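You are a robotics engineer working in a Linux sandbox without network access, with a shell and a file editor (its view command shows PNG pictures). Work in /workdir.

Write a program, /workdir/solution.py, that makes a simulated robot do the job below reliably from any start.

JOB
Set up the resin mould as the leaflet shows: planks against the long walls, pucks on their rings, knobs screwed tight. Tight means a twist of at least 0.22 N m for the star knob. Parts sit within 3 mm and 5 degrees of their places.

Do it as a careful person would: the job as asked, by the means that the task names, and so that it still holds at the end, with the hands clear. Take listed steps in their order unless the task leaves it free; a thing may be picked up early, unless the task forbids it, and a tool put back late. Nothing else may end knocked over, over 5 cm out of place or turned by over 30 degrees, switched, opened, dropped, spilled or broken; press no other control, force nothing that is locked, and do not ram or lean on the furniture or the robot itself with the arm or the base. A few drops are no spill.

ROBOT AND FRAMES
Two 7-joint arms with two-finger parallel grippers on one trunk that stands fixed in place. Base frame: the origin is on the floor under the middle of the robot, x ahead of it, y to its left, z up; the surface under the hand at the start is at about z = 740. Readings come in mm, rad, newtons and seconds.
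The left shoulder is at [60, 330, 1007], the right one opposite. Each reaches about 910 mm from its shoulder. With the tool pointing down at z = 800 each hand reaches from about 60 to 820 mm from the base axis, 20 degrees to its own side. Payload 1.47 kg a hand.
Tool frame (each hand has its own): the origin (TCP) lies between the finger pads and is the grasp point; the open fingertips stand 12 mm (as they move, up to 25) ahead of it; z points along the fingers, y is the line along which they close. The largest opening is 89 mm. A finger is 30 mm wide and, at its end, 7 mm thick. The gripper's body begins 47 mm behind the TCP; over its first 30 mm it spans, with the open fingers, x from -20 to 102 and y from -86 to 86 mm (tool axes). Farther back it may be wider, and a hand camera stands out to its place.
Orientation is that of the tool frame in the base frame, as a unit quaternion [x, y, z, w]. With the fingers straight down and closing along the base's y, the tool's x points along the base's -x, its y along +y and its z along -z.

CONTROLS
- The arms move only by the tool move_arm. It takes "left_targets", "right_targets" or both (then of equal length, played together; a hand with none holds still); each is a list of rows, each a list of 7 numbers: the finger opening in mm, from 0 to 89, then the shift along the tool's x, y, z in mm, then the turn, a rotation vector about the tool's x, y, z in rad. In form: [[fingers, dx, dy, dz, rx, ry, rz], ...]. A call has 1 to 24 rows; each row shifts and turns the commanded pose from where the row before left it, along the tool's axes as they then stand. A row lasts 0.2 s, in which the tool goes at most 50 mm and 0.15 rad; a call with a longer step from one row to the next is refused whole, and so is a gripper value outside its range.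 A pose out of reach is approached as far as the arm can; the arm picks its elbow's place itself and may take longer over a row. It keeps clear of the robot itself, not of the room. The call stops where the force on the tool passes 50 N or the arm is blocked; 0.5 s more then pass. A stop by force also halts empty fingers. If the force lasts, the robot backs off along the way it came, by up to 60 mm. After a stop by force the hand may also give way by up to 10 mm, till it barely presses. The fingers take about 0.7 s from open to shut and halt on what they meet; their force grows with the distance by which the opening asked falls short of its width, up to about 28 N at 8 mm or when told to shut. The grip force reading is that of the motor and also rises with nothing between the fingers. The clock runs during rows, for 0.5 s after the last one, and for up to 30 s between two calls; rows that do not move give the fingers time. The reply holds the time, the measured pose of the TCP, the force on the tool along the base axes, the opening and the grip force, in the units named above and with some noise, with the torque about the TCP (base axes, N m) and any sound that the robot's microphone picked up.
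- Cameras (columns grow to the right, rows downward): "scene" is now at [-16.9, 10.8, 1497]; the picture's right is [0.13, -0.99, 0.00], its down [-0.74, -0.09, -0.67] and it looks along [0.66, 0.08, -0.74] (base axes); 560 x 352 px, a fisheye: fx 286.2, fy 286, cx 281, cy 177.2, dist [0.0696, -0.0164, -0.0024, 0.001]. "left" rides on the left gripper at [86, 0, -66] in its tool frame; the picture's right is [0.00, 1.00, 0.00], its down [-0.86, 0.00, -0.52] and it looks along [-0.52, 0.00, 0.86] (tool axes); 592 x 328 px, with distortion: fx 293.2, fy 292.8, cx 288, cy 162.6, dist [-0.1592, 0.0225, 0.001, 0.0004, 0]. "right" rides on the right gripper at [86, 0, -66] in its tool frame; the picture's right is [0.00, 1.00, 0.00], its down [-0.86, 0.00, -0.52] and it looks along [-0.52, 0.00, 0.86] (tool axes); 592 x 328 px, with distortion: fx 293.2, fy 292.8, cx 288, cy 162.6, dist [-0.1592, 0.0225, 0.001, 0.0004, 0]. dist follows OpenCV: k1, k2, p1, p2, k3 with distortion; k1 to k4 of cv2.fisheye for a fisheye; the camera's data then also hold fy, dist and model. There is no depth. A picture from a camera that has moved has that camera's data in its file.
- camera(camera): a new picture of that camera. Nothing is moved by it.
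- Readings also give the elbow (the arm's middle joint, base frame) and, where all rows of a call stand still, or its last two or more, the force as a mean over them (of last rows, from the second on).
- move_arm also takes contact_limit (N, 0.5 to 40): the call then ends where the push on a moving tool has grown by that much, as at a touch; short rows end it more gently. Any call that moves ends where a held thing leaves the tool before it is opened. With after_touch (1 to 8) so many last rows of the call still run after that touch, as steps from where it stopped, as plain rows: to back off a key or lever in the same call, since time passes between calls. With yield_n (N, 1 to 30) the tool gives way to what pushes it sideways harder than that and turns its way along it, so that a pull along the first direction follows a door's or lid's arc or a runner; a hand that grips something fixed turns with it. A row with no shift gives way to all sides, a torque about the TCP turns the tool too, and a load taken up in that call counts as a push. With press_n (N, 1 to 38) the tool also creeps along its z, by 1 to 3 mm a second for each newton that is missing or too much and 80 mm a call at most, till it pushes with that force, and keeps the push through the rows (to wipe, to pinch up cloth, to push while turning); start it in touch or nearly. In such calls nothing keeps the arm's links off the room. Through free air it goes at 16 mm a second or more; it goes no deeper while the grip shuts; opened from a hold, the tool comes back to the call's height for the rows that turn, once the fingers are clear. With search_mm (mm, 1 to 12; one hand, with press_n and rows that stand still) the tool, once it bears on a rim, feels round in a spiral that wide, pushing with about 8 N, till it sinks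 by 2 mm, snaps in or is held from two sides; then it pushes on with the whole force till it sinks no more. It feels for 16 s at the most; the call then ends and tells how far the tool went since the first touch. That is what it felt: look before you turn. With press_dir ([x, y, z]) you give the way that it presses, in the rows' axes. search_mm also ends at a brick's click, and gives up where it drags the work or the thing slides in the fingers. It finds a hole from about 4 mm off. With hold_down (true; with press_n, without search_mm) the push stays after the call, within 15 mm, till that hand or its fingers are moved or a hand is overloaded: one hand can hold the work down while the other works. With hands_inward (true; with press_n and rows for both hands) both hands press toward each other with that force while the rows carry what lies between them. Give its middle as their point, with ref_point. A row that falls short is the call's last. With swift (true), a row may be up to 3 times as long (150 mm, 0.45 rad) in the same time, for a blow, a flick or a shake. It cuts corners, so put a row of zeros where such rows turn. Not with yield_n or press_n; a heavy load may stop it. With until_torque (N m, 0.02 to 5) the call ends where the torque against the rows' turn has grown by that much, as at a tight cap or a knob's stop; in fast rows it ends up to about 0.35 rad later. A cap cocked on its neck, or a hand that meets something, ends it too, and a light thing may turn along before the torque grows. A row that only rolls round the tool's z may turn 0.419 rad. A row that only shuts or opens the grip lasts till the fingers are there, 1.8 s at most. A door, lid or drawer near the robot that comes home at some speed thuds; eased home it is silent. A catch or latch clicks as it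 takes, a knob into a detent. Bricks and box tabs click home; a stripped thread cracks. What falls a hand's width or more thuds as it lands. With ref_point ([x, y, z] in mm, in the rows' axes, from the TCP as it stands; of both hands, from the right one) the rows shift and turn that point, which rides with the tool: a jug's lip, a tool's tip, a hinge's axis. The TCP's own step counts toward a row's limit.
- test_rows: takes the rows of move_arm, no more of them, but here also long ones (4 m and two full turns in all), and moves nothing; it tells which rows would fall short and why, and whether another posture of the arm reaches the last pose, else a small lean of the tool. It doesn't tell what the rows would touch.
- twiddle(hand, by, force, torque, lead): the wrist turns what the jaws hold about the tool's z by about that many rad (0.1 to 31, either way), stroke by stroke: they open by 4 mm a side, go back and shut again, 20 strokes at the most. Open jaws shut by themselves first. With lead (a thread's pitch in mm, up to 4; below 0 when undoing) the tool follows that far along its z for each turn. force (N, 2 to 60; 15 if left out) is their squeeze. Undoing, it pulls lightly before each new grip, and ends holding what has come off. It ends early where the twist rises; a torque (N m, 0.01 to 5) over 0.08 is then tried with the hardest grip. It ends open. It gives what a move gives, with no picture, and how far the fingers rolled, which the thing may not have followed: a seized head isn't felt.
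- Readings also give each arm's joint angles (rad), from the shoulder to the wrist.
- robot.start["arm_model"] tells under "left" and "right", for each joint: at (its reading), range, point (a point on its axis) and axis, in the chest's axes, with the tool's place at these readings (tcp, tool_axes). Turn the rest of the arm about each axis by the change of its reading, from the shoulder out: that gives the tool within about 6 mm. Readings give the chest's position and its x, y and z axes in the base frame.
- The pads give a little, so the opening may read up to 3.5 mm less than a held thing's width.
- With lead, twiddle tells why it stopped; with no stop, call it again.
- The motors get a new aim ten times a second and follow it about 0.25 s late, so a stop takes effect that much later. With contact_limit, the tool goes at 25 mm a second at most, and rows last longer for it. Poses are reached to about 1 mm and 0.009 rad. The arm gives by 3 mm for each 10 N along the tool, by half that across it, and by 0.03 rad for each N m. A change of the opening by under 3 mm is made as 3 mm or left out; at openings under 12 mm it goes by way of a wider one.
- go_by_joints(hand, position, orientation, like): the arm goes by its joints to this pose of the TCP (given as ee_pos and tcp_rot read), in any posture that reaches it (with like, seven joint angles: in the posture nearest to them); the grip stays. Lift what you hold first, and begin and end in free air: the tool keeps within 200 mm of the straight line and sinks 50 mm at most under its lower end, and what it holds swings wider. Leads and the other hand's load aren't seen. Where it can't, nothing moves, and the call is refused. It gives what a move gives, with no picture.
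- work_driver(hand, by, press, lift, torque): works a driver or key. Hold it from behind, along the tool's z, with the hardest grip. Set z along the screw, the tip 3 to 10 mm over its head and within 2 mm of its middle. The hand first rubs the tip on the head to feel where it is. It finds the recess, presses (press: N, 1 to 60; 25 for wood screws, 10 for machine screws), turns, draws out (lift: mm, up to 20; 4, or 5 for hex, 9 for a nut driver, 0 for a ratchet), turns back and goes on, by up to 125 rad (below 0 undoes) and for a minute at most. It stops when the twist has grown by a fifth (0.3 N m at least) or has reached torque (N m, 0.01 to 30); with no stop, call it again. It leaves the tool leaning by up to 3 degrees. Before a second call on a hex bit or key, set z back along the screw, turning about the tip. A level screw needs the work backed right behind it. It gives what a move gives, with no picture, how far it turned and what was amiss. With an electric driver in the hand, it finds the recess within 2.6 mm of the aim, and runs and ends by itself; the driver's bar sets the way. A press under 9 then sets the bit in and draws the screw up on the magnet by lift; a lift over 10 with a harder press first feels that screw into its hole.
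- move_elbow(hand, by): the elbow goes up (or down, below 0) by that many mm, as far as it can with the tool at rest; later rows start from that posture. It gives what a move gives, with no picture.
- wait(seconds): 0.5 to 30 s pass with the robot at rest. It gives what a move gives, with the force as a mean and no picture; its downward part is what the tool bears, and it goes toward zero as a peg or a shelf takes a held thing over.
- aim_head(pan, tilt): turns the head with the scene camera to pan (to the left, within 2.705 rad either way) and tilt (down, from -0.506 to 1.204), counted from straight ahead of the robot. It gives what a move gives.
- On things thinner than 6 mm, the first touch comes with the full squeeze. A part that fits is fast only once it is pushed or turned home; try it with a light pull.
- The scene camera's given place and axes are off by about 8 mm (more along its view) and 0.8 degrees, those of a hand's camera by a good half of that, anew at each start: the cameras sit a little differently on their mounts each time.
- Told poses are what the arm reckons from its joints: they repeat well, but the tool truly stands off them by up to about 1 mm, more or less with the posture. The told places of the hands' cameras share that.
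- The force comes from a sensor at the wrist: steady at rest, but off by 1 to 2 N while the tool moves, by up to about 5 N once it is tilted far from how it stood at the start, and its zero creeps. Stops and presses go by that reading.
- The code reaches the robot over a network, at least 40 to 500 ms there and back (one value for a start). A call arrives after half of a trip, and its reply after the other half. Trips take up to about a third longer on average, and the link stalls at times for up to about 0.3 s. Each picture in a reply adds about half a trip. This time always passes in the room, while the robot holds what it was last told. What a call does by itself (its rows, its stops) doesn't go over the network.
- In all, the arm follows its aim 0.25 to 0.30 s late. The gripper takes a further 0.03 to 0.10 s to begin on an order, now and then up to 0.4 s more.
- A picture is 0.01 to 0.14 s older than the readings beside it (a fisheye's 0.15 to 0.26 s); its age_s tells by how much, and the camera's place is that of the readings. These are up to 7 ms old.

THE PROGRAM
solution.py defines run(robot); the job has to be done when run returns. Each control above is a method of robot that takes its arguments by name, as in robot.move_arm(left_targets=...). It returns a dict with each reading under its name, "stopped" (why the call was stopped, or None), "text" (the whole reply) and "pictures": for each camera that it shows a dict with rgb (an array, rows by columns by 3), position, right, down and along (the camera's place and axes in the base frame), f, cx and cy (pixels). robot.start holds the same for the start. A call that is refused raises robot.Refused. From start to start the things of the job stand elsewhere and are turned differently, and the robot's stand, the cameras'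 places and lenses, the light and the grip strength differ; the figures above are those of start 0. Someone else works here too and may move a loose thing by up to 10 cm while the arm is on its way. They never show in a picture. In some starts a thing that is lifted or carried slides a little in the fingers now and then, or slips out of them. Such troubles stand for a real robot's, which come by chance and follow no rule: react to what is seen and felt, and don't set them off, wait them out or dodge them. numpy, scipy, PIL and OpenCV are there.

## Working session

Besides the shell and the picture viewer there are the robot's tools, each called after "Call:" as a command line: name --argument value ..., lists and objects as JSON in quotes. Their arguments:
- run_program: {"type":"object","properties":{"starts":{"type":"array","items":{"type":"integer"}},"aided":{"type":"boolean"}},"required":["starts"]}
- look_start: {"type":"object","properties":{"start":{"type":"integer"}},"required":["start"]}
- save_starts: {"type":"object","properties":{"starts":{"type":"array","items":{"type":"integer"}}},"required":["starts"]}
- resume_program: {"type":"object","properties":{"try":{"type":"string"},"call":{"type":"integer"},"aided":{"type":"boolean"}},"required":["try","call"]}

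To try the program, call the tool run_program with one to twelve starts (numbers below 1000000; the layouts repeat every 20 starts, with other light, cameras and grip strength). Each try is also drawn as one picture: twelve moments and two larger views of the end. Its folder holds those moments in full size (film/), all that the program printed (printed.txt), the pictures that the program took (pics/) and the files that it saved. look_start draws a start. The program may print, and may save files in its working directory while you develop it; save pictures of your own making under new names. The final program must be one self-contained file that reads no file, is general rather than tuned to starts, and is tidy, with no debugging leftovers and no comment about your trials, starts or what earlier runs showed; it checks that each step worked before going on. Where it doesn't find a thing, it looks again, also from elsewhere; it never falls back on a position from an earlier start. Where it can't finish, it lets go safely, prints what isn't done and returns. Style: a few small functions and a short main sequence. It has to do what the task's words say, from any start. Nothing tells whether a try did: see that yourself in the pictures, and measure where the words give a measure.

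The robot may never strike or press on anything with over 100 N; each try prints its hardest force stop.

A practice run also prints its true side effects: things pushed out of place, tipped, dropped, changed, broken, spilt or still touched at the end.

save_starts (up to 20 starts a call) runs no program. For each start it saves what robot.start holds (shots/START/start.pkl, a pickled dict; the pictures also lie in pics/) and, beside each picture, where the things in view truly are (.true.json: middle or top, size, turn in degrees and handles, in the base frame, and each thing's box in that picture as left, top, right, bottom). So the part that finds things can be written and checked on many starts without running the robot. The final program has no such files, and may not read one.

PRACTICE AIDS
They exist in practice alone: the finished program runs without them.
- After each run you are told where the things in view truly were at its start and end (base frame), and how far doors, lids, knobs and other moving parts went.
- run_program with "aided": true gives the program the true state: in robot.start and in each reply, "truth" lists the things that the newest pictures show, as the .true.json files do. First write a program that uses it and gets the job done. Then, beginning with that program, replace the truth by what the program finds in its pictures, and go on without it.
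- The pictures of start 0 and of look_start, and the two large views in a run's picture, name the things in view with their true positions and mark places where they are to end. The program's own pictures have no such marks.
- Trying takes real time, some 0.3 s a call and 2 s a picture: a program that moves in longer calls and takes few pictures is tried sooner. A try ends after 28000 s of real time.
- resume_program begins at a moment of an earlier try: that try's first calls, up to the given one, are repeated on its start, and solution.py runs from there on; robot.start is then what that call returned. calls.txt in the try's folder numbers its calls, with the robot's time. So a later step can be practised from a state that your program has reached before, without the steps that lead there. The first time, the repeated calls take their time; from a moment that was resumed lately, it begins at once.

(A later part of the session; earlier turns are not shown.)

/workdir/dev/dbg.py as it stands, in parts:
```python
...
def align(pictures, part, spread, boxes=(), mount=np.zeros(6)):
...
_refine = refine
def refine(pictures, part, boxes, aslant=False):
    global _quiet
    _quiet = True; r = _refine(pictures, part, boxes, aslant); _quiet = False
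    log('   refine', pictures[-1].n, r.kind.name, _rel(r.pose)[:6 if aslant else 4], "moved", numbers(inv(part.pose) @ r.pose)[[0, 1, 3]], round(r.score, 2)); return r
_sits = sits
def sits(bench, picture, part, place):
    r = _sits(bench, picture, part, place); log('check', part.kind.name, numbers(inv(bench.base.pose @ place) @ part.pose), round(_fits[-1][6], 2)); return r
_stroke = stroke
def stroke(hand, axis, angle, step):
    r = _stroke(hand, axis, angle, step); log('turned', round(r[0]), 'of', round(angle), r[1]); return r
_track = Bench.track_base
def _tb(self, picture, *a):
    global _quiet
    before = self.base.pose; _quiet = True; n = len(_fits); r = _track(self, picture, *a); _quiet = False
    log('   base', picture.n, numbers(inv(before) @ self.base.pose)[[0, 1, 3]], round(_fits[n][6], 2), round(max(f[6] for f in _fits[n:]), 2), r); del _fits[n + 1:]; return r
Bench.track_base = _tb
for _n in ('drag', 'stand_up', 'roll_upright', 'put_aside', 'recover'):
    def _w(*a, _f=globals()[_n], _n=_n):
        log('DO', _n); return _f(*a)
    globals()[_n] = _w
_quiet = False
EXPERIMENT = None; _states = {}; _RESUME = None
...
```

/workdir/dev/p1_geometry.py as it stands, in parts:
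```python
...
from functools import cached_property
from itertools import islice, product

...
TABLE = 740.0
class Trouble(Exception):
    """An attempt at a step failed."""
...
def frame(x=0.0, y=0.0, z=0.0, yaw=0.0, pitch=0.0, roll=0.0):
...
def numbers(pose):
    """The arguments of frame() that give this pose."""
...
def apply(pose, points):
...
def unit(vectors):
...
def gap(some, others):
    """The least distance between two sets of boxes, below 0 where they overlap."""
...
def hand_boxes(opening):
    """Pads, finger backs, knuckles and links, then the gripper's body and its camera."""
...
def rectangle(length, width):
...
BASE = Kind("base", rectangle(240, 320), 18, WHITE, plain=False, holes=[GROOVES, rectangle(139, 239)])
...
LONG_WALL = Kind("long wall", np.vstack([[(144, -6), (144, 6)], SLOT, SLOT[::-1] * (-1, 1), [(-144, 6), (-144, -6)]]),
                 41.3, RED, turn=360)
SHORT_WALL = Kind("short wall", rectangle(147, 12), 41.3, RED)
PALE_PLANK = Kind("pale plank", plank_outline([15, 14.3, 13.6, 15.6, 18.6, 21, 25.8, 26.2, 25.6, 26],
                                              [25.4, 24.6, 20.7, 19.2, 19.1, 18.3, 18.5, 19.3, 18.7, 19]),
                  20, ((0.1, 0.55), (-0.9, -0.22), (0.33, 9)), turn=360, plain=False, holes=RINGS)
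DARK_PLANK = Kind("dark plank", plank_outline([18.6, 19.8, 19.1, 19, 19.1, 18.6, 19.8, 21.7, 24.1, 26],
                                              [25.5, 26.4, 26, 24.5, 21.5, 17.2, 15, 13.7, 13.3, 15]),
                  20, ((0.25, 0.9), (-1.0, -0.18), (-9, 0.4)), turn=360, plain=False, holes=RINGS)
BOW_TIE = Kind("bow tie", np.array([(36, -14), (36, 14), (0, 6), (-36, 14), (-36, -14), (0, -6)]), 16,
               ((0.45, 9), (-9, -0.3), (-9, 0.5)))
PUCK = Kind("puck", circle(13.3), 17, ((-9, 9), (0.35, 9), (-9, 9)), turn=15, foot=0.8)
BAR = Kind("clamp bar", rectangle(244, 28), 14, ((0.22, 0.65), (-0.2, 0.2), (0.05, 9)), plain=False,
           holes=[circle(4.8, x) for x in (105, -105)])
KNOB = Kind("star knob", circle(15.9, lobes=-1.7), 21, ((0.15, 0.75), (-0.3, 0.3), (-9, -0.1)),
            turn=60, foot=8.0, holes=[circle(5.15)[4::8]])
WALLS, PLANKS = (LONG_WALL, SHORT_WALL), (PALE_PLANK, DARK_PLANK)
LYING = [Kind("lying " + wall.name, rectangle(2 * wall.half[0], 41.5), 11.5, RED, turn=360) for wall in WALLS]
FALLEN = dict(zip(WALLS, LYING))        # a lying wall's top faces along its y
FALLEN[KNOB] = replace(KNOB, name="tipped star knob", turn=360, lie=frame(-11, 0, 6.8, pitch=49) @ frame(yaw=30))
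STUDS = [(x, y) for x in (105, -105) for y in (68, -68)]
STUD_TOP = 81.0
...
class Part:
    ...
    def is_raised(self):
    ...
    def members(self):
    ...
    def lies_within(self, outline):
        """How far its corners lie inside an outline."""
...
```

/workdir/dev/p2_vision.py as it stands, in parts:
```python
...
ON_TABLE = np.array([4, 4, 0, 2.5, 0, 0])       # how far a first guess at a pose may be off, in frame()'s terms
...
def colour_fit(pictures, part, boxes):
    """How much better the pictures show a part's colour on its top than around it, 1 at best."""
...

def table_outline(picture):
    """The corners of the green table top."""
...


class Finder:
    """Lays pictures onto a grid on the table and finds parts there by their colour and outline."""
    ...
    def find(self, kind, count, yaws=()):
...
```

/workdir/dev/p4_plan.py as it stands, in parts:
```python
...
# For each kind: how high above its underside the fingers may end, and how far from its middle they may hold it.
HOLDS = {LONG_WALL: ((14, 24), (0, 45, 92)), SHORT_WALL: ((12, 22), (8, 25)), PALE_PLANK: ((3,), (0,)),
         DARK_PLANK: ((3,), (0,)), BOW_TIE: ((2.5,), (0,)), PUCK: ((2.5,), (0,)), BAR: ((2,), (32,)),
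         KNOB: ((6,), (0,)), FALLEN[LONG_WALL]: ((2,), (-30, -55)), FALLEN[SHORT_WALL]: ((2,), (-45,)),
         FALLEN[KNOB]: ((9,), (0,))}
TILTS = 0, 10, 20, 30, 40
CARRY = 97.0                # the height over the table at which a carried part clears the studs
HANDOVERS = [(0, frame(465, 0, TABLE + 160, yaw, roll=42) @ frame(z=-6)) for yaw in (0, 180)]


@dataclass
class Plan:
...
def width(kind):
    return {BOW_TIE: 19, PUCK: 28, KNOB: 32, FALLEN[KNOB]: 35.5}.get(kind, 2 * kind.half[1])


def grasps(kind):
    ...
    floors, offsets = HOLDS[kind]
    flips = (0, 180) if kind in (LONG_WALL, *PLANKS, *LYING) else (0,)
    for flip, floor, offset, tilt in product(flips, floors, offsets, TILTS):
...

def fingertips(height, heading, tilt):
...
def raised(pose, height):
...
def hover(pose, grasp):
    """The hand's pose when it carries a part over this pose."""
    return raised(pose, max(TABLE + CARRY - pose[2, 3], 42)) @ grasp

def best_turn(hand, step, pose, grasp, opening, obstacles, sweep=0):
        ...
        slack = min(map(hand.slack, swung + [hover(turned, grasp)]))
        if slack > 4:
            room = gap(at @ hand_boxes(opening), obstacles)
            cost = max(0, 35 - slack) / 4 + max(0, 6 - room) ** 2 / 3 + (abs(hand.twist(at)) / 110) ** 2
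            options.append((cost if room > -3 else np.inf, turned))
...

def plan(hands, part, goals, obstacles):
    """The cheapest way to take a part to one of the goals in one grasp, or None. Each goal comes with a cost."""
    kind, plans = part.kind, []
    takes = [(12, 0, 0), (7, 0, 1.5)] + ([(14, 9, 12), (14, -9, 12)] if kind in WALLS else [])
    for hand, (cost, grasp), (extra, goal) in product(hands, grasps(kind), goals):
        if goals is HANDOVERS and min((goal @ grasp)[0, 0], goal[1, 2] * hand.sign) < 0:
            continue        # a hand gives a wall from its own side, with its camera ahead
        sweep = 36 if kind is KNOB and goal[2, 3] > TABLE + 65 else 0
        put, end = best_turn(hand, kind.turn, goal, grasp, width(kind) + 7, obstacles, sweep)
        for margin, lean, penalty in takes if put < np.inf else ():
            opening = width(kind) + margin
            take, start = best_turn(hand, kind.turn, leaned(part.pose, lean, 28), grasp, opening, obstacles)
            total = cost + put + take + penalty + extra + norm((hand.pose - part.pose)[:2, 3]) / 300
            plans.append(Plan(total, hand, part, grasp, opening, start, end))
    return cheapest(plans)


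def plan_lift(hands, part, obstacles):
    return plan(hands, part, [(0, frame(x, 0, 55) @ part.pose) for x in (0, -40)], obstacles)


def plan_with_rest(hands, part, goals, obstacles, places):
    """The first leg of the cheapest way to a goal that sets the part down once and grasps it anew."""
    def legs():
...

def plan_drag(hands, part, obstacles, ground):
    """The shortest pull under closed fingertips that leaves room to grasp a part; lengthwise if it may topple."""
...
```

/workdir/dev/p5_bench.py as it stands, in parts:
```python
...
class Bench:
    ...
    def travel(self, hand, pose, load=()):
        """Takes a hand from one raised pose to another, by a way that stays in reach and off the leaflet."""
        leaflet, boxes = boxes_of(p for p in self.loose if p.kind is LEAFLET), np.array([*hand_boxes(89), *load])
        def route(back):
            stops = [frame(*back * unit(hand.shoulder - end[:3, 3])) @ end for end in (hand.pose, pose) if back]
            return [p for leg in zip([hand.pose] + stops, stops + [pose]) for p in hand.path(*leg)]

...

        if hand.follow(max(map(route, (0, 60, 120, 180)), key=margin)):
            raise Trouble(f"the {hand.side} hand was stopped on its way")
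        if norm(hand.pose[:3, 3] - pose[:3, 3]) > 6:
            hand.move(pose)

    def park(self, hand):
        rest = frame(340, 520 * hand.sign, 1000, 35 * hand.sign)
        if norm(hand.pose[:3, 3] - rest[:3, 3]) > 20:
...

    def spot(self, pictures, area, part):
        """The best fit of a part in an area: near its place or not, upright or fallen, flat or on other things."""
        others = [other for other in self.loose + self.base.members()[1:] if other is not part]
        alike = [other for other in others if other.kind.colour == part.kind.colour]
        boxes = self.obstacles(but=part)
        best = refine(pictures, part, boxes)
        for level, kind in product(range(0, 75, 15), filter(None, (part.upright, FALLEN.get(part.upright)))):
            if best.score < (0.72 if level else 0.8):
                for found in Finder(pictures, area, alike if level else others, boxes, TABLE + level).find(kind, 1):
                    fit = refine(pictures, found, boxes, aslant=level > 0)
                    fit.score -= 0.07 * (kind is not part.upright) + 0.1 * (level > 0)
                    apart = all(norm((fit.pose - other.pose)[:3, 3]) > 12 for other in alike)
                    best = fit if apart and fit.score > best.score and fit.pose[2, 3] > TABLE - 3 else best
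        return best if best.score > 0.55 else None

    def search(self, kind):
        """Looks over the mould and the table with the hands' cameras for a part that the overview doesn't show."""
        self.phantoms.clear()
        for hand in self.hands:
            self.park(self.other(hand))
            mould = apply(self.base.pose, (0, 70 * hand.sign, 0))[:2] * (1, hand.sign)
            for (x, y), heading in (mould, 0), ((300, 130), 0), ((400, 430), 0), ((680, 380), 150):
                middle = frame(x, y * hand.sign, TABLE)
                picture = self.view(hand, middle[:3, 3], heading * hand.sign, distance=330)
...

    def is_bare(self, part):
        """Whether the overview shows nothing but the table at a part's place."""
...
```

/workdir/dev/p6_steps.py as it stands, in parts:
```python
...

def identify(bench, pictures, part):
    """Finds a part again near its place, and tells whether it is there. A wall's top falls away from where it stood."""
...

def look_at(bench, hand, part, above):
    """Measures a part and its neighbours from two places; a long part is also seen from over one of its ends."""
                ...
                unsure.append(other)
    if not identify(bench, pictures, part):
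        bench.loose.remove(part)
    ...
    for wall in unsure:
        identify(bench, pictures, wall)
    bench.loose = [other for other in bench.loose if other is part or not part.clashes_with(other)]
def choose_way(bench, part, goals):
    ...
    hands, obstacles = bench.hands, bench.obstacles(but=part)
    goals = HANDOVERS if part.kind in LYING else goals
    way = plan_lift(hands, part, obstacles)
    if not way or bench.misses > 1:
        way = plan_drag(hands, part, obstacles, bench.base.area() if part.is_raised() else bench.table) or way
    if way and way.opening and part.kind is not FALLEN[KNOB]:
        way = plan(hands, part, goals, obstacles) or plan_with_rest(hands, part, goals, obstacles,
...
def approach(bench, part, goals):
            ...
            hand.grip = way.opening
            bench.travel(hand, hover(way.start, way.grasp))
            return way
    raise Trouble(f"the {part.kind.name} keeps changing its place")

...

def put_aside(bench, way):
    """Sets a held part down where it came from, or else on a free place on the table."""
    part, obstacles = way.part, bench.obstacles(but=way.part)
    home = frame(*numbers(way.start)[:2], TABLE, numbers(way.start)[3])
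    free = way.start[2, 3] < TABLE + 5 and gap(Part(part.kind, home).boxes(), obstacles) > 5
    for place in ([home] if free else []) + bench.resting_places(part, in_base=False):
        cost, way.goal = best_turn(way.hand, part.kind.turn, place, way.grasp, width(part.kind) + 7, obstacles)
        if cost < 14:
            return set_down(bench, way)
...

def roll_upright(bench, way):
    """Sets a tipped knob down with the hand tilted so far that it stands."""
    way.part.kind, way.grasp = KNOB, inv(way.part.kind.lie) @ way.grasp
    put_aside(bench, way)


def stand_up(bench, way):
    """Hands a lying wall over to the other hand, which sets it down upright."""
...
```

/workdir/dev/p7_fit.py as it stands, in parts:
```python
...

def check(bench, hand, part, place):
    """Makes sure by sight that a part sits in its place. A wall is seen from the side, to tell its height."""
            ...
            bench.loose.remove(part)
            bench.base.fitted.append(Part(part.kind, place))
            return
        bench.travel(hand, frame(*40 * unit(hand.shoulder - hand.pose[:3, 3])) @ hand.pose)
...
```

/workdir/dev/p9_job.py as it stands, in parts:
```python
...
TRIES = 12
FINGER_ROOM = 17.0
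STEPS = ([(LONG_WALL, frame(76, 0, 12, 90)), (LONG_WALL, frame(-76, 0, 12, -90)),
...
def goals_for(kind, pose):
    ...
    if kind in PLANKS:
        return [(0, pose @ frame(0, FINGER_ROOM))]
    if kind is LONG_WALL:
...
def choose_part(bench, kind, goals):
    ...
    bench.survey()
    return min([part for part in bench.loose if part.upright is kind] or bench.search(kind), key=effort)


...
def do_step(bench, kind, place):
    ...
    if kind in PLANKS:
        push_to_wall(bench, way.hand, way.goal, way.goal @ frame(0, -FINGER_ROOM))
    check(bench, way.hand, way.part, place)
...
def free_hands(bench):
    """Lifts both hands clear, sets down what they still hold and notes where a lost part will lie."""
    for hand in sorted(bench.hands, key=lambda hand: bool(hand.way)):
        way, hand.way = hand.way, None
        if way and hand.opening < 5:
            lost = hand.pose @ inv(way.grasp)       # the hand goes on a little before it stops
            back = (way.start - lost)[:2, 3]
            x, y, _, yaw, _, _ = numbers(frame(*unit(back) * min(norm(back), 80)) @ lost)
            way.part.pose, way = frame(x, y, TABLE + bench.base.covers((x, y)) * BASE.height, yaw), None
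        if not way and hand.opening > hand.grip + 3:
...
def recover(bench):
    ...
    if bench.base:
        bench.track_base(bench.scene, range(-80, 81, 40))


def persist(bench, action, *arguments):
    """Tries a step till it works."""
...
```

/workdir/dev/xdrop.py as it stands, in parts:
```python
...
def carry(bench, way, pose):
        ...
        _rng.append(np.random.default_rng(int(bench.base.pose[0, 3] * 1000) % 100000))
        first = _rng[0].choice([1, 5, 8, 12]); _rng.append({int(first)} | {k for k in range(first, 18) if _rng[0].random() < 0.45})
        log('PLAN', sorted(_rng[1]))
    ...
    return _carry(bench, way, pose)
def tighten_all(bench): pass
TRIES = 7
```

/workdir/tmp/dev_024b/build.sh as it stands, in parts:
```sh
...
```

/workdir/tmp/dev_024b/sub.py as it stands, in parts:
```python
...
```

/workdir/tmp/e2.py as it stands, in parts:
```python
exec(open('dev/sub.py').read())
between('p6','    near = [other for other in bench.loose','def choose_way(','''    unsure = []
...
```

```bash
cd /workdir; cat > tmp/e3.py <<'EOF'
exec(open('dev/sub.py').read())
sub('p1','''STUDS = [''','''FALLEN[PUCK] = replace(PUCK, name="puck on its side", turn=360, lie=frame(z=14, pitch=90) @ frame(z=-8.5))
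STUDS = [''')
between('p2','def refine(','def table_outline','''def refine(pictures, part, boxes, aslant=False):
    """Fits a resting part to pictures, whichever way it is turned. Gives it anew, with a score for the fit."""
    half = part.kind.half
    spread = ON_TABLE * (1.3, 1.3, 0, max(1, 150 / half[0]), 0, 0)
    spread += aslant * np.r_[0, 0, 8, 0, np.clip(150 / half, 4, 12)]

    def fit(turn, pitch):
        pose = part.pose @ frame(yaw=turn, pitch=pitch)
        for scale in (1, 1, 0.4) if aslant else (1,):
            pose, share, _ = align(pictures, Part(part.kind, pose), scale * spread, boxes)
        return pose, share

    turns = range(0, part.kind.turn, 30 if half[0] < 20 else 180)
    pitches = (0, -18, 18) if aslant and half[0] > 20 else (0,)
    pose, share = max(starmap(fit, product(turns, pitches)), key=lambda fit: fit[1])
    return Part(part.kind, pose, score=(share + colour_fit(pictures, Part(part.kind, pose), boxes)) / 2)


''')
sub('p1','import islice, product','import islice, product, starmap')
between('p4','HOLDS = {','TILTS =','''HOLDS = {LONG_WALL: ((14, 24), (0, 45, 92)), SHORT_WALL: ((12, 22), (8, 25)), PALE_PLANK: ((3,), (0,)),
         DARK_PLANK: ((3,), (0,)), BOW_TIE: ((2.5,), (0,)), PUCK: ((2.5,), (0, 6, 12)), BAR: ((2,), (32,)),
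         KNOB: ((6,), (0,)), FALLEN[LONG_WALL]: ((2,), (-30, -55)), FALLEN[SHORT_WALL]: ((2,), (-45,)),
         FALLEN[PUCK]: ((8,), (0, 6, -6, 11, -11)), FALLEN[KNOB]: ((9,), (0,))}
''')
sub('p4','''for yaw in (0, 180)]
''','''for yaw in (0, 180)]
ROLLS = {FALLEN[KNOB]: inv(FALLEN[KNOB].lie), FALLEN[PUCK]: frame(z=16, pitch=-45) @ frame(z=-14)}     # to stand
''',
'PUCK: 28, KNOB: 32, FALLEN[KNOB]: 35.5}','PUCK: 28, FALLEN[PUCK]: 28, KNOB: 32, FALLEN[KNOB]: 35.5}',
'*PLANKS, *LYING)','*PLANKS, *FALLEN.values())',
'''    return raised(pose, max(TABLE + CARRY - pose[2, 3], 42)) @ grasp''',
'''    droop = min(130 * abs(pose[2, 0]), 60)
    return raised(pose, max(TABLE + CARRY + droop - pose[2, 3], 42)) @ grasp''',
'''        if slack > 4:
            room = gap(at @ hand_boxes(opening), obstacles)
''','''        boxes = at @ hand_boxes(opening)
        if slack > 4 and (boxes[4:, 2, 3] - np.abs(boxes[4:, 2, :3]).sum(1)).min() > TABLE + 8:
            room = gap(boxes, obstacles)
''')
between('p4','def plan(hands','def plan_lift','''def plan(hands, part, goals, obstacles):
    """The cheapest way to take a part to one of the goals in one grasp, or None. Each goal comes with a cost."""
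    kind, plans = part.kind, []
    takes = [(12, 0, 0), (7, 0, 1.5)] + ([(14, 9, 12), (14, -9, 12)] if kind in WALLS else [])
    for hand, (cost, grasp) in product(hands, grasps(kind)):
        cost += norm((hand.pose - part.pose)[:2, 3]) / 300

        def take(margin, lean, penalty):
            opening = width(kind) + margin
            effort, start = best_turn(hand, kind.turn, leaned(part.pose, lean, 28), grasp, opening, obstacles)
            return Plan(cost + effort + penalty, hand, part, grasp, opening, start, start)

        way = cheapest(starmap(take, takes))
        for extra, goal in goals if way else ():
            if goals is HANDOVERS and min((goal @ grasp)[0, 0], goal[1, 2] * hand.sign) < 0:
                continue        # a hand gives a wall from its own side, with its camera ahead
            sweep = 36 if kind is KNOB and goal[2, 3] > TABLE + 65 else 0
            effort, end = best_turn(hand, kind.turn, goal, grasp, width(kind) + 7, obstacles, sweep)
            plans.append(replace(way, cost=way.cost + effort + extra, goal=end))
    return cheapest(plans)


''')
between('p4','def plan_drag(',None,'''def plan_pull(hands, part, shift, obstacles):
    """The cheapest way to shift a part under closed fingertips, or None."""
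    plans = []
    for hand, tilt in product(hands, TILTS[:4]):
        tips = fingertips(part.kind.height, 0, tilt)
        cost, start = best_turn(hand, 30, part.pose, tips, 0, obstacles)
        if hand.slack(shift @ start @ tips) > 10 and gap(shift @ start @ tips @ hand_boxes(0), obstacles) > 0:
            plans.append(Plan(cost + tilt, hand, part, tips, 0.0, start, shift @ start))
    return cheapest(plans)


def plan_drag(hands, part, obstacles, ground):
    """The shortest pull that leaves room to grasp a part, or None; lengthwise if the part may topple."""
    def room(pose):
        return gap(Part(part.kind, raised(pose, 3)).boxes(), obstacles)

    drags = product((15, 30, 55, 90, 130, 180), (0, 180, 90, 270, 45, 135, 225, 315))
    for distance, heading in sorted(drags, key=lambda drag: part.kind in WALLS and drag[1] % 180 > 0):
        direction = (part.pose @ frame(yaw=heading))[:3, 0]
        shifts = [frame(*direction * d) for d in np.linspace(0, distance, 10)]
        moved, rooms = Part(part.kind, shifts[-1] @ part.pose), [room(shift @ part.pose) for shift in shifts]
        if moved.lies_within(ground) > 10 and min(rooms) > min(rooms[0], 2) - 1:
            lift, pull = plan_lift(hands, moved, obstacles), plan_pull(hands, part, shifts[-1], obstacles)
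            if lift and lift.cost < 14 and pull:
                return pull
    return None
''')
sub('p5','''            stops = [frame(*back * unit(hand.shoulder - end[:3, 3])) @ end for end in (hand.pose, pose) if back]
''','''            stops = [frame(*back * unit((hand.shoulder - end[:3, 3])[:2]), abs(back) / 5) @ end
                     for end in (hand.pose, pose) if back]
''','(0, 60, 120, 180)','(0, 60, 120, 180, -80, -160)')
between('p5','    def spot(self','    def is_bare','''    def spot(self, pictures, area, part):
        """The best fit of a part in an area: near its place or not, upright or fallen, flat or on other things."""
        others = [other for other in self.loose + self.base.members()[1:] if other is not part]
        alike = [other for other in others if other.kind.colour == part.kind.colour]
        boxes, best = self.obstacles(but=part), Part(part.kind, part.pose, score=0)

        def guesses():
            yield from product([part], (False, True) if part.is_raised() else (False,))
            for level, kind in product(range(0, 75, 15), filter(None, (part.upright, FALLEN.get(part.upright)))):
                finder = Finder(pictures, area, alike if level else others, boxes, TABLE + level)
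                yield from product(finder.find(kind, 1), [level > 0])

        for guess, aslant in guesses():
            fit = refine(pictures, guess, boxes, aslant)
            fit.score -= 0.07 * (fit.kind is not part.upright) + 0.1 * aslant
            apart = all(norm((fit.pose - other.pose)[:3, 3]) > 12 for other in alike)
            if apart and fit.score > best.score and fit.pose[2, 3] > TABLE - 3:
                best = fit
            if best.score > (0.72 if aslant else 0.8):
                break
        return best if best.score > 0.55 else None

''')
between('p6','def identify(','def look_at(','''def identify(bench, pictures, part, area):
    """Finds a part again in an area, and tells whether it is there. A wall's top falls away from where it stood."""
    found = bench.spot(pictures, area, part)
    if found:
        top = part.pose[:2, 1] if part.kind in LYING else (found.pose - part.pose)[:2, 3]
        backward = found.kind in LYING and found.pose[:2, 1] @ top < 0
        part.kind, part.pose = found.kind, found.pose @ frame(yaw=180 * backward)
    return found is not None


def search(bench, part):
    """Looks for a part from high up on two sides: at its place, then over the mould and all over the table."""
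    bench.phantoms.clear()
    places = [(x, y * side) for x, y in ((330, 150), (450, 450), (720, 400)) for side in (1, -1)]
    for x, y in [part.pose[:2, 3], bench.base.pose[:2, 3]] + places:
        hand = bench.hands[int(y < 0)]
        bench.park(bench.other(hand))
        pictures = [bench.view(hand, (x, y, TABLE), heading, distance=330) for heading in (-90, 90)]
        area = cv2.intersectConvexConvex(np.float32(rectangle(400, 400) + (x, y)), bench.table)[1]
        if area is not None and identify(bench, pictures, part, area[:, 0]):
            return
    bench.loose.remove(part)
    raise Trouble(f"no {part.kind.name} is in sight")


''')
sub('p6','if not identify(bench, pictures, part):','if not identify(bench, pictures, part, part.area(60)):',
'identify(bench, pictures, wall)','identify(bench, pictures, wall, wall.area(60))',
'''    goals = HANDOVERS if part.kind in LYING else goals
''','''    if part.kind in LYING:
        goals = HANDOVERS
    elif part.kind in ROLLS:
        goals = [(i / 20, place @ ROLLS[part.kind]) for i, place in enumerate(bench.resting_places(part)[:48])]
''',
'if way and way.opening and part.kind is not FALLEN[KNOB]:','if way and way.opening:',
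'''            bench.travel(hand, hover(way.start, way.grasp))
            return way
''','''            if bench.travel(hand, hover(way.start, way.grasp)):
                return way
            bench.park(hand)
''',
'''raise Trouble(f"the {part.kind.name} keeps changing its place")''','''raise Trouble(f"the hand doesn't get over the {part.kind.name}")''')
between('p6','def roll_upright(','def stand_up','''def roll_upright(bench, way):
    """Sets a tipped knob or puck down with the hand tilted so far that it stands."""
    set_down(bench, way)
    way.part.kind, way.part.pose = way.part.upright, way.goal @ inv(ROLLS[way.part.kind])


''')
sub('p5','''by a way that stays in reach and off the leaflet."""''','''in reach and off the leaflet. Tells whether it arrived."""''',
'''            hand.move(pose)

''','''            hand.move(pose)
        return norm(hand.pose[:3, 3] - pose[:3, 3]) < 15

''')
between('p7','def sits(','def check(','''def sits(bench, picture, part, place):
    """Whether a picture shows a part in its place."""
    part.pose = bench.base.pose @ place
    if not bench.track_base(picture):
        return False
    seated, obstacles = Part(part.kind, bench.base.pose @ place), bench.obstacles(but=part)
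    if part.kind is KNOB:       # it turns freely on its stud
        seated.pose = seated.pose @ frame(yaw=numbers(inv(seated.pose) @ refine([picture], seated, obstacles).pose)[3])
    spread = np.array([1, 0.25, 3, 0.1, 1.5, 0.3] if part.kind in WALLS else [2, 2, 0.5, 1, 0.3, 0.3])
    part.pose, share, _ = align([picture], seated, spread, obstacles)
    error = numbers(inv(seated.pose) @ part.pose)
    height = error[2] + np.radians(abs(error[4])) * part.kind.half[0]
    return share > (0.35 if part.kind is KNOB else 0.45) and norm(error[:2]) < 2.4 and abs(error[3]) < 4 and height < 4.8


''')
sub('p7','''            bench.base.fitted.append(Part(part.kind, place))
''','''            turn = numbers(inv(bench.base.pose @ place) @ part.pose)[3] if part.kind is KNOB else 0
            bench.base.fitted.append(Part(part.kind, place @ frame(yaw=turn)))
''')
open('dev/p7_fit.py','a').write('''

def right_wall(bench, wall):
    """Looks whether a long wall has been left leaning outward, and draws its top back in if so."""
    hand, obstacles = bench.hands[int(bench.base.pose[1, 3] < 0)], bench.obstacles(but=wall)
    for _ in range(3):
        bench.park(bench.other(hand))
        picture = bench.view(hand, (bench.base.pose @ wall.pose)[:3, 3], 90 * hand.sign, distance=280)
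        if not bench.track_base(picture):
            raise Trouble("the base is not where it was")
        seated = Part(LONG_WALL, bench.base.pose @ wall.pose)
        pose = align([picture], seated, np.array([0.5, 0.5, 0.3, 0.1, 0.1, 5]), obstacles)[0]
        top = apply(pose - seated.pose, (0, 0, LONG_WALL.height)) * (1, 1, 0)
        if norm(top) < 3.5:
            return
        way = plan_pull(bench.hands, Part(LONG_WALL, frame(*top) @ seated.pose), frame(*-1.2 * top), obstacles)
        if way:
            hand = way.hand
            bench.park(bench.other(hand))
            bench.travel(hand, hover(way.start, way.grasp))
            drag(bench, way)
    raise Trouble("a long wall leans outward")
''')
sub('p9','FINGER_ROOM = 17.0','FINGER_ROOM = {DARK_PLANK: 24, PALE_PLANK: 18}      # between a plank and its wall as it goes in',
'pose @ frame(0, FINGER_ROOM))]','pose @ frame(0, FINGER_ROOM[kind]))]','frame(0, -FINGER_ROOM))','frame(0, -FINGER_ROOM[kind]))',
'''    return min([part for part in bench.loose if part.upright is kind] or bench.search(kind), key=effort)
''','''    if not any(part.upright is kind for part in bench.loose):
        bench.loose.append(Part(kind, frame(450, 0, TABLE)))
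        search(bench, bench.loose[-1])
    return min((part for part in bench.loose if part.upright is kind), key=effort)
''',
'''sets down what they still hold and notes where a lost part will lie."""
''','''sets down what they still hold, and gives the parts that they have lost."""
    lost = []
''',
'''            lost = hand.pose @ inv(way.grasp)       # the hand goes on a little before it stops
            back = (way.start - lost)[:2, 3]
            x, y, _, yaw, _, _ = numbers(frame(*unit(back) * min(norm(back), 80)) @ lost)
''','''            lost.append(way.part)
            back = (way.start @ way.grasp - hand.pose)[:2, 3]       # the hand goes on a little before it stops
            x, y, _, yaw, _, _ = numbers(frame(*unit(back) * min(norm(back), 80)) @ hand.pose @ inv(way.grasp))
''',
'''            put_aside(bench, way)


def recover(bench):
    free_hands(bench)
''','''            put_aside(bench, way)
    return lost


def recover(bench):
    """Gets the hands free, and finds the base and any lost part again."""
    lost = free_hands(bench)
''',
'''range(-80, 81, 40))
''','''range(-80, 81, 40))
    for part in lost:
        search(bench, part)
''',
'''        tighten_all(bench)
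''','''        for wall in bench.base.fitted[:2]:
            persist(bench, right_wall, wall)
        tighten_all(bench)
''')
EOF
python3 tmp/e3.py; sed -i "s/for _n in ('drag', 'stand_up', 'roll_upright', 'put_aside', 'recover'):/for _n in ('drag', 'stand_up', 'roll_upright', 'put_aside', 'recover', 'search', 'right_wall'):/" dev/dbg.py; dev/build.sh dbg xdrop; awk 'length>120' dev/p*.py
```

```text
1610 solution.py
    return share > (0.35 if part.kind is KNOB else 0.45) and norm(error[:2]) < 2.4 and abs(error[3]) < 4 and height < 4.8
```

```bash
cd /workdir; python3 - <<'EOF'
exec(open('dev/sub.py').read())
sub('p7','''    return share > (0.35 if part.kind is KNOB else 0.45) and norm(error[:2]) < 2.4 and abs(error[3]) < 4 and height < 4.8''',
'''    seen = share > (0.35 if part.kind is KNOB else 0.45)
    return seen and norm(error[:2]) < 2.4 and abs(error[3]) < 4 and height < 4.8''')
s=open('dev/xdrop.py').read()
s=s.replace('[1, 5, 8, 12]','[1, 5, 8, 12, 12, 14]').replace('def tighten_all(bench): pass','''def tighten_all(bench): pass
_right = right_wall
def right_wall(bench, wall):
    if id(wall) not in _dropped:
        _dropped.add(id(wall)); seated = Part(LONG_WALL, bench.base.pose @ wall.pose)
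        way = plan_pull(bench.hands, seated, frame(*-9 * seated.pose[:3, 1]), bench.obstacles(but=wall))
        if way:
            bench.park(bench.other(way.hand)); bench.travel(way.hand, hover(way.start, way.grasp)); drag(bench, way)
    _right(bench, wall)''')
open('dev/xdrop.py','w').write(s)
EOF
dev/build.sh dbg xdrop; python3 - <<'EOF'
exec(open('/workdir/dev/lib.py').read())
def bench(run,step):
    S=pickle.load(open(f'/workdir/runs/{run}/states.pkl','rb'))[step]
    b=Bench(FakeRobot(0)); b.table=S[1]; b.is_bare=lambda p:True
    b.base=Part(BASE,S[2],fitted=[Part(BYNAME[a],p) for a,p in S[6]]); b.loose=[Part(BYNAME[a],p) for a,p in S[5]]; return b
def tell(b,w,goals):
    t=time.time()
    try:
        way=choose_way(b,w,goals); print(w.kind.name,way.hand.side,'%.1f'%way.cost,numbers(way.grasp),numbers(inv(b.base.pose)@way.goal@way.grasp),way.opening,way.final,'%.1fs'%(time.time()-t))
    except Trouble as e: print(e,time.time()-t)
b=bench('025_start49',9); b.loose=[p for p in b.loose if not p.is_raised()]
print(cv2.intersectConvexConvex(np.float32(rectangle(400, 400) + (450,450)), b.table)[1].shape)
goals=goals_for(PUCK,b.base.pose@STEPS[8][1])
for kind,pose in (FALLEN[PUCK],frame(16,-74,18,0)),(FALLEN[PUCK],frame(0,-74,18,90)),(PUCK,frame(16,-74,18)),(FALLEN[PUCK],frame(-170,-274,0,70)),(FALLEN[KNOB],frame(-170,-274,0,170)),(FALLEN[KNOB],frame(0,274,0,0)):
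    w=Part(kind,b.base.pose@pose); b.loose.append(w); tell(b,w,goals); b.loose.remove(w)
b=bench('025_start43',17)
for wall in b.base.fitted[:2]:
    s=Part(LONG_WALL,b.base.pose@wall.pose); way=plan_pull(b.hands,s,frame(*7*s.pose[:3,1]),b.obstacles(but=wall)); print(way.hand.side,way.cost,numbers(inv(b.base.pose)@way.goal@way.grasp))
b.base.pose=frame(691,57,740,-6)
for wall in b.base.fitted[:2]:
    s=Part(LONG_WALL,b.base.pose@wall.pose); way=plan_pull(b.hands,s,frame(*7*s.pose[:3,1]),b.obstacles(but=wall)); print(way.hand.side,way.cost,numbers(inv(b.base.pose)@way.goal@way.grasp))
P,F=load('025_start48'); b=bench('025_start48',12); w=[p for p in b.loose if p.kind is BAR]; print([numbers(inv(b.base.pose)@p.pose) for p in w])
b.loose=[p for p in b.loose if p.kind is not BAR]+[Part(BAR,b.base.pose@frame(-27.8,-207.4,0,6.8))]
w=Part(BAR,b.base.pose@frame(50,-150,18,0)); b.loose.append(w); t=time.time(); r=b.spot([P[78],P[79]],w.area(120),w); print(r and (numbers(inv(b.base.pose)@r.pose),r.score),time.time()-t)
EOF
```

```text
1619 solution.py
(9, 1, 2)
puck on its side right 32.8 [-11.     0.    32.77   0.     0.     0.  ] [-161.05  240.     21.5     0.    -45.      0.  ] 40 True 0.9s
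no way to take the puck on its side to its place 1.6961915493011475
puck right 31.6 [12.    0.   27.27  0.    0.    0.  ] [ 39.61 -62.    65.27 150.     0.     0.  ] 40 True 1.9s
puck on its side right 9.0 [ 6.    0.   32.77  0.    0.    0.  ] [-149.03  240.     33.52    0.    -45.      0.  ] 35 True 1.0s
tipped star knob right 0.3 [ 0.    0.   45.26  0.    0.    0.  ] [-167.4  -259.23   45.26  -10.      0.      0.  ] 0.0 True 0.4s
tipped star knob left 2.0 [ 0.   0.  33.3  0.   0.   0. ] [-83.31 252.35  25.69 -75.   -49.     0.  ] 47.5 True 0.2s
right 13.431074745049296 [ 65.35  -2.11  79.79  30.   -10.     0.  ]
left 0.0013771267161427612 [-69.    -0.    77.56 -30.     0.     0.  ]
left 20.137616491033096 [ 61.81   4.15  81.23 -30.   -20.    -0.  ]
left 0.009091771133679259 [-69.     0.    77.56 -30.     0.     0.  ]
[array([ -27.84, -207.61,   -0.  ,    6.56,   -0.  ,    0.  ]), array([ 434.56, -476.03,   -0.  ,   88.72,   -0.  ,   -0.  ])]
(array([117.12, -66.48,  42.41,  90.65,   4.02,   0.6 ]), np.float64(0.710366599237616)) 6.851655721664429
```

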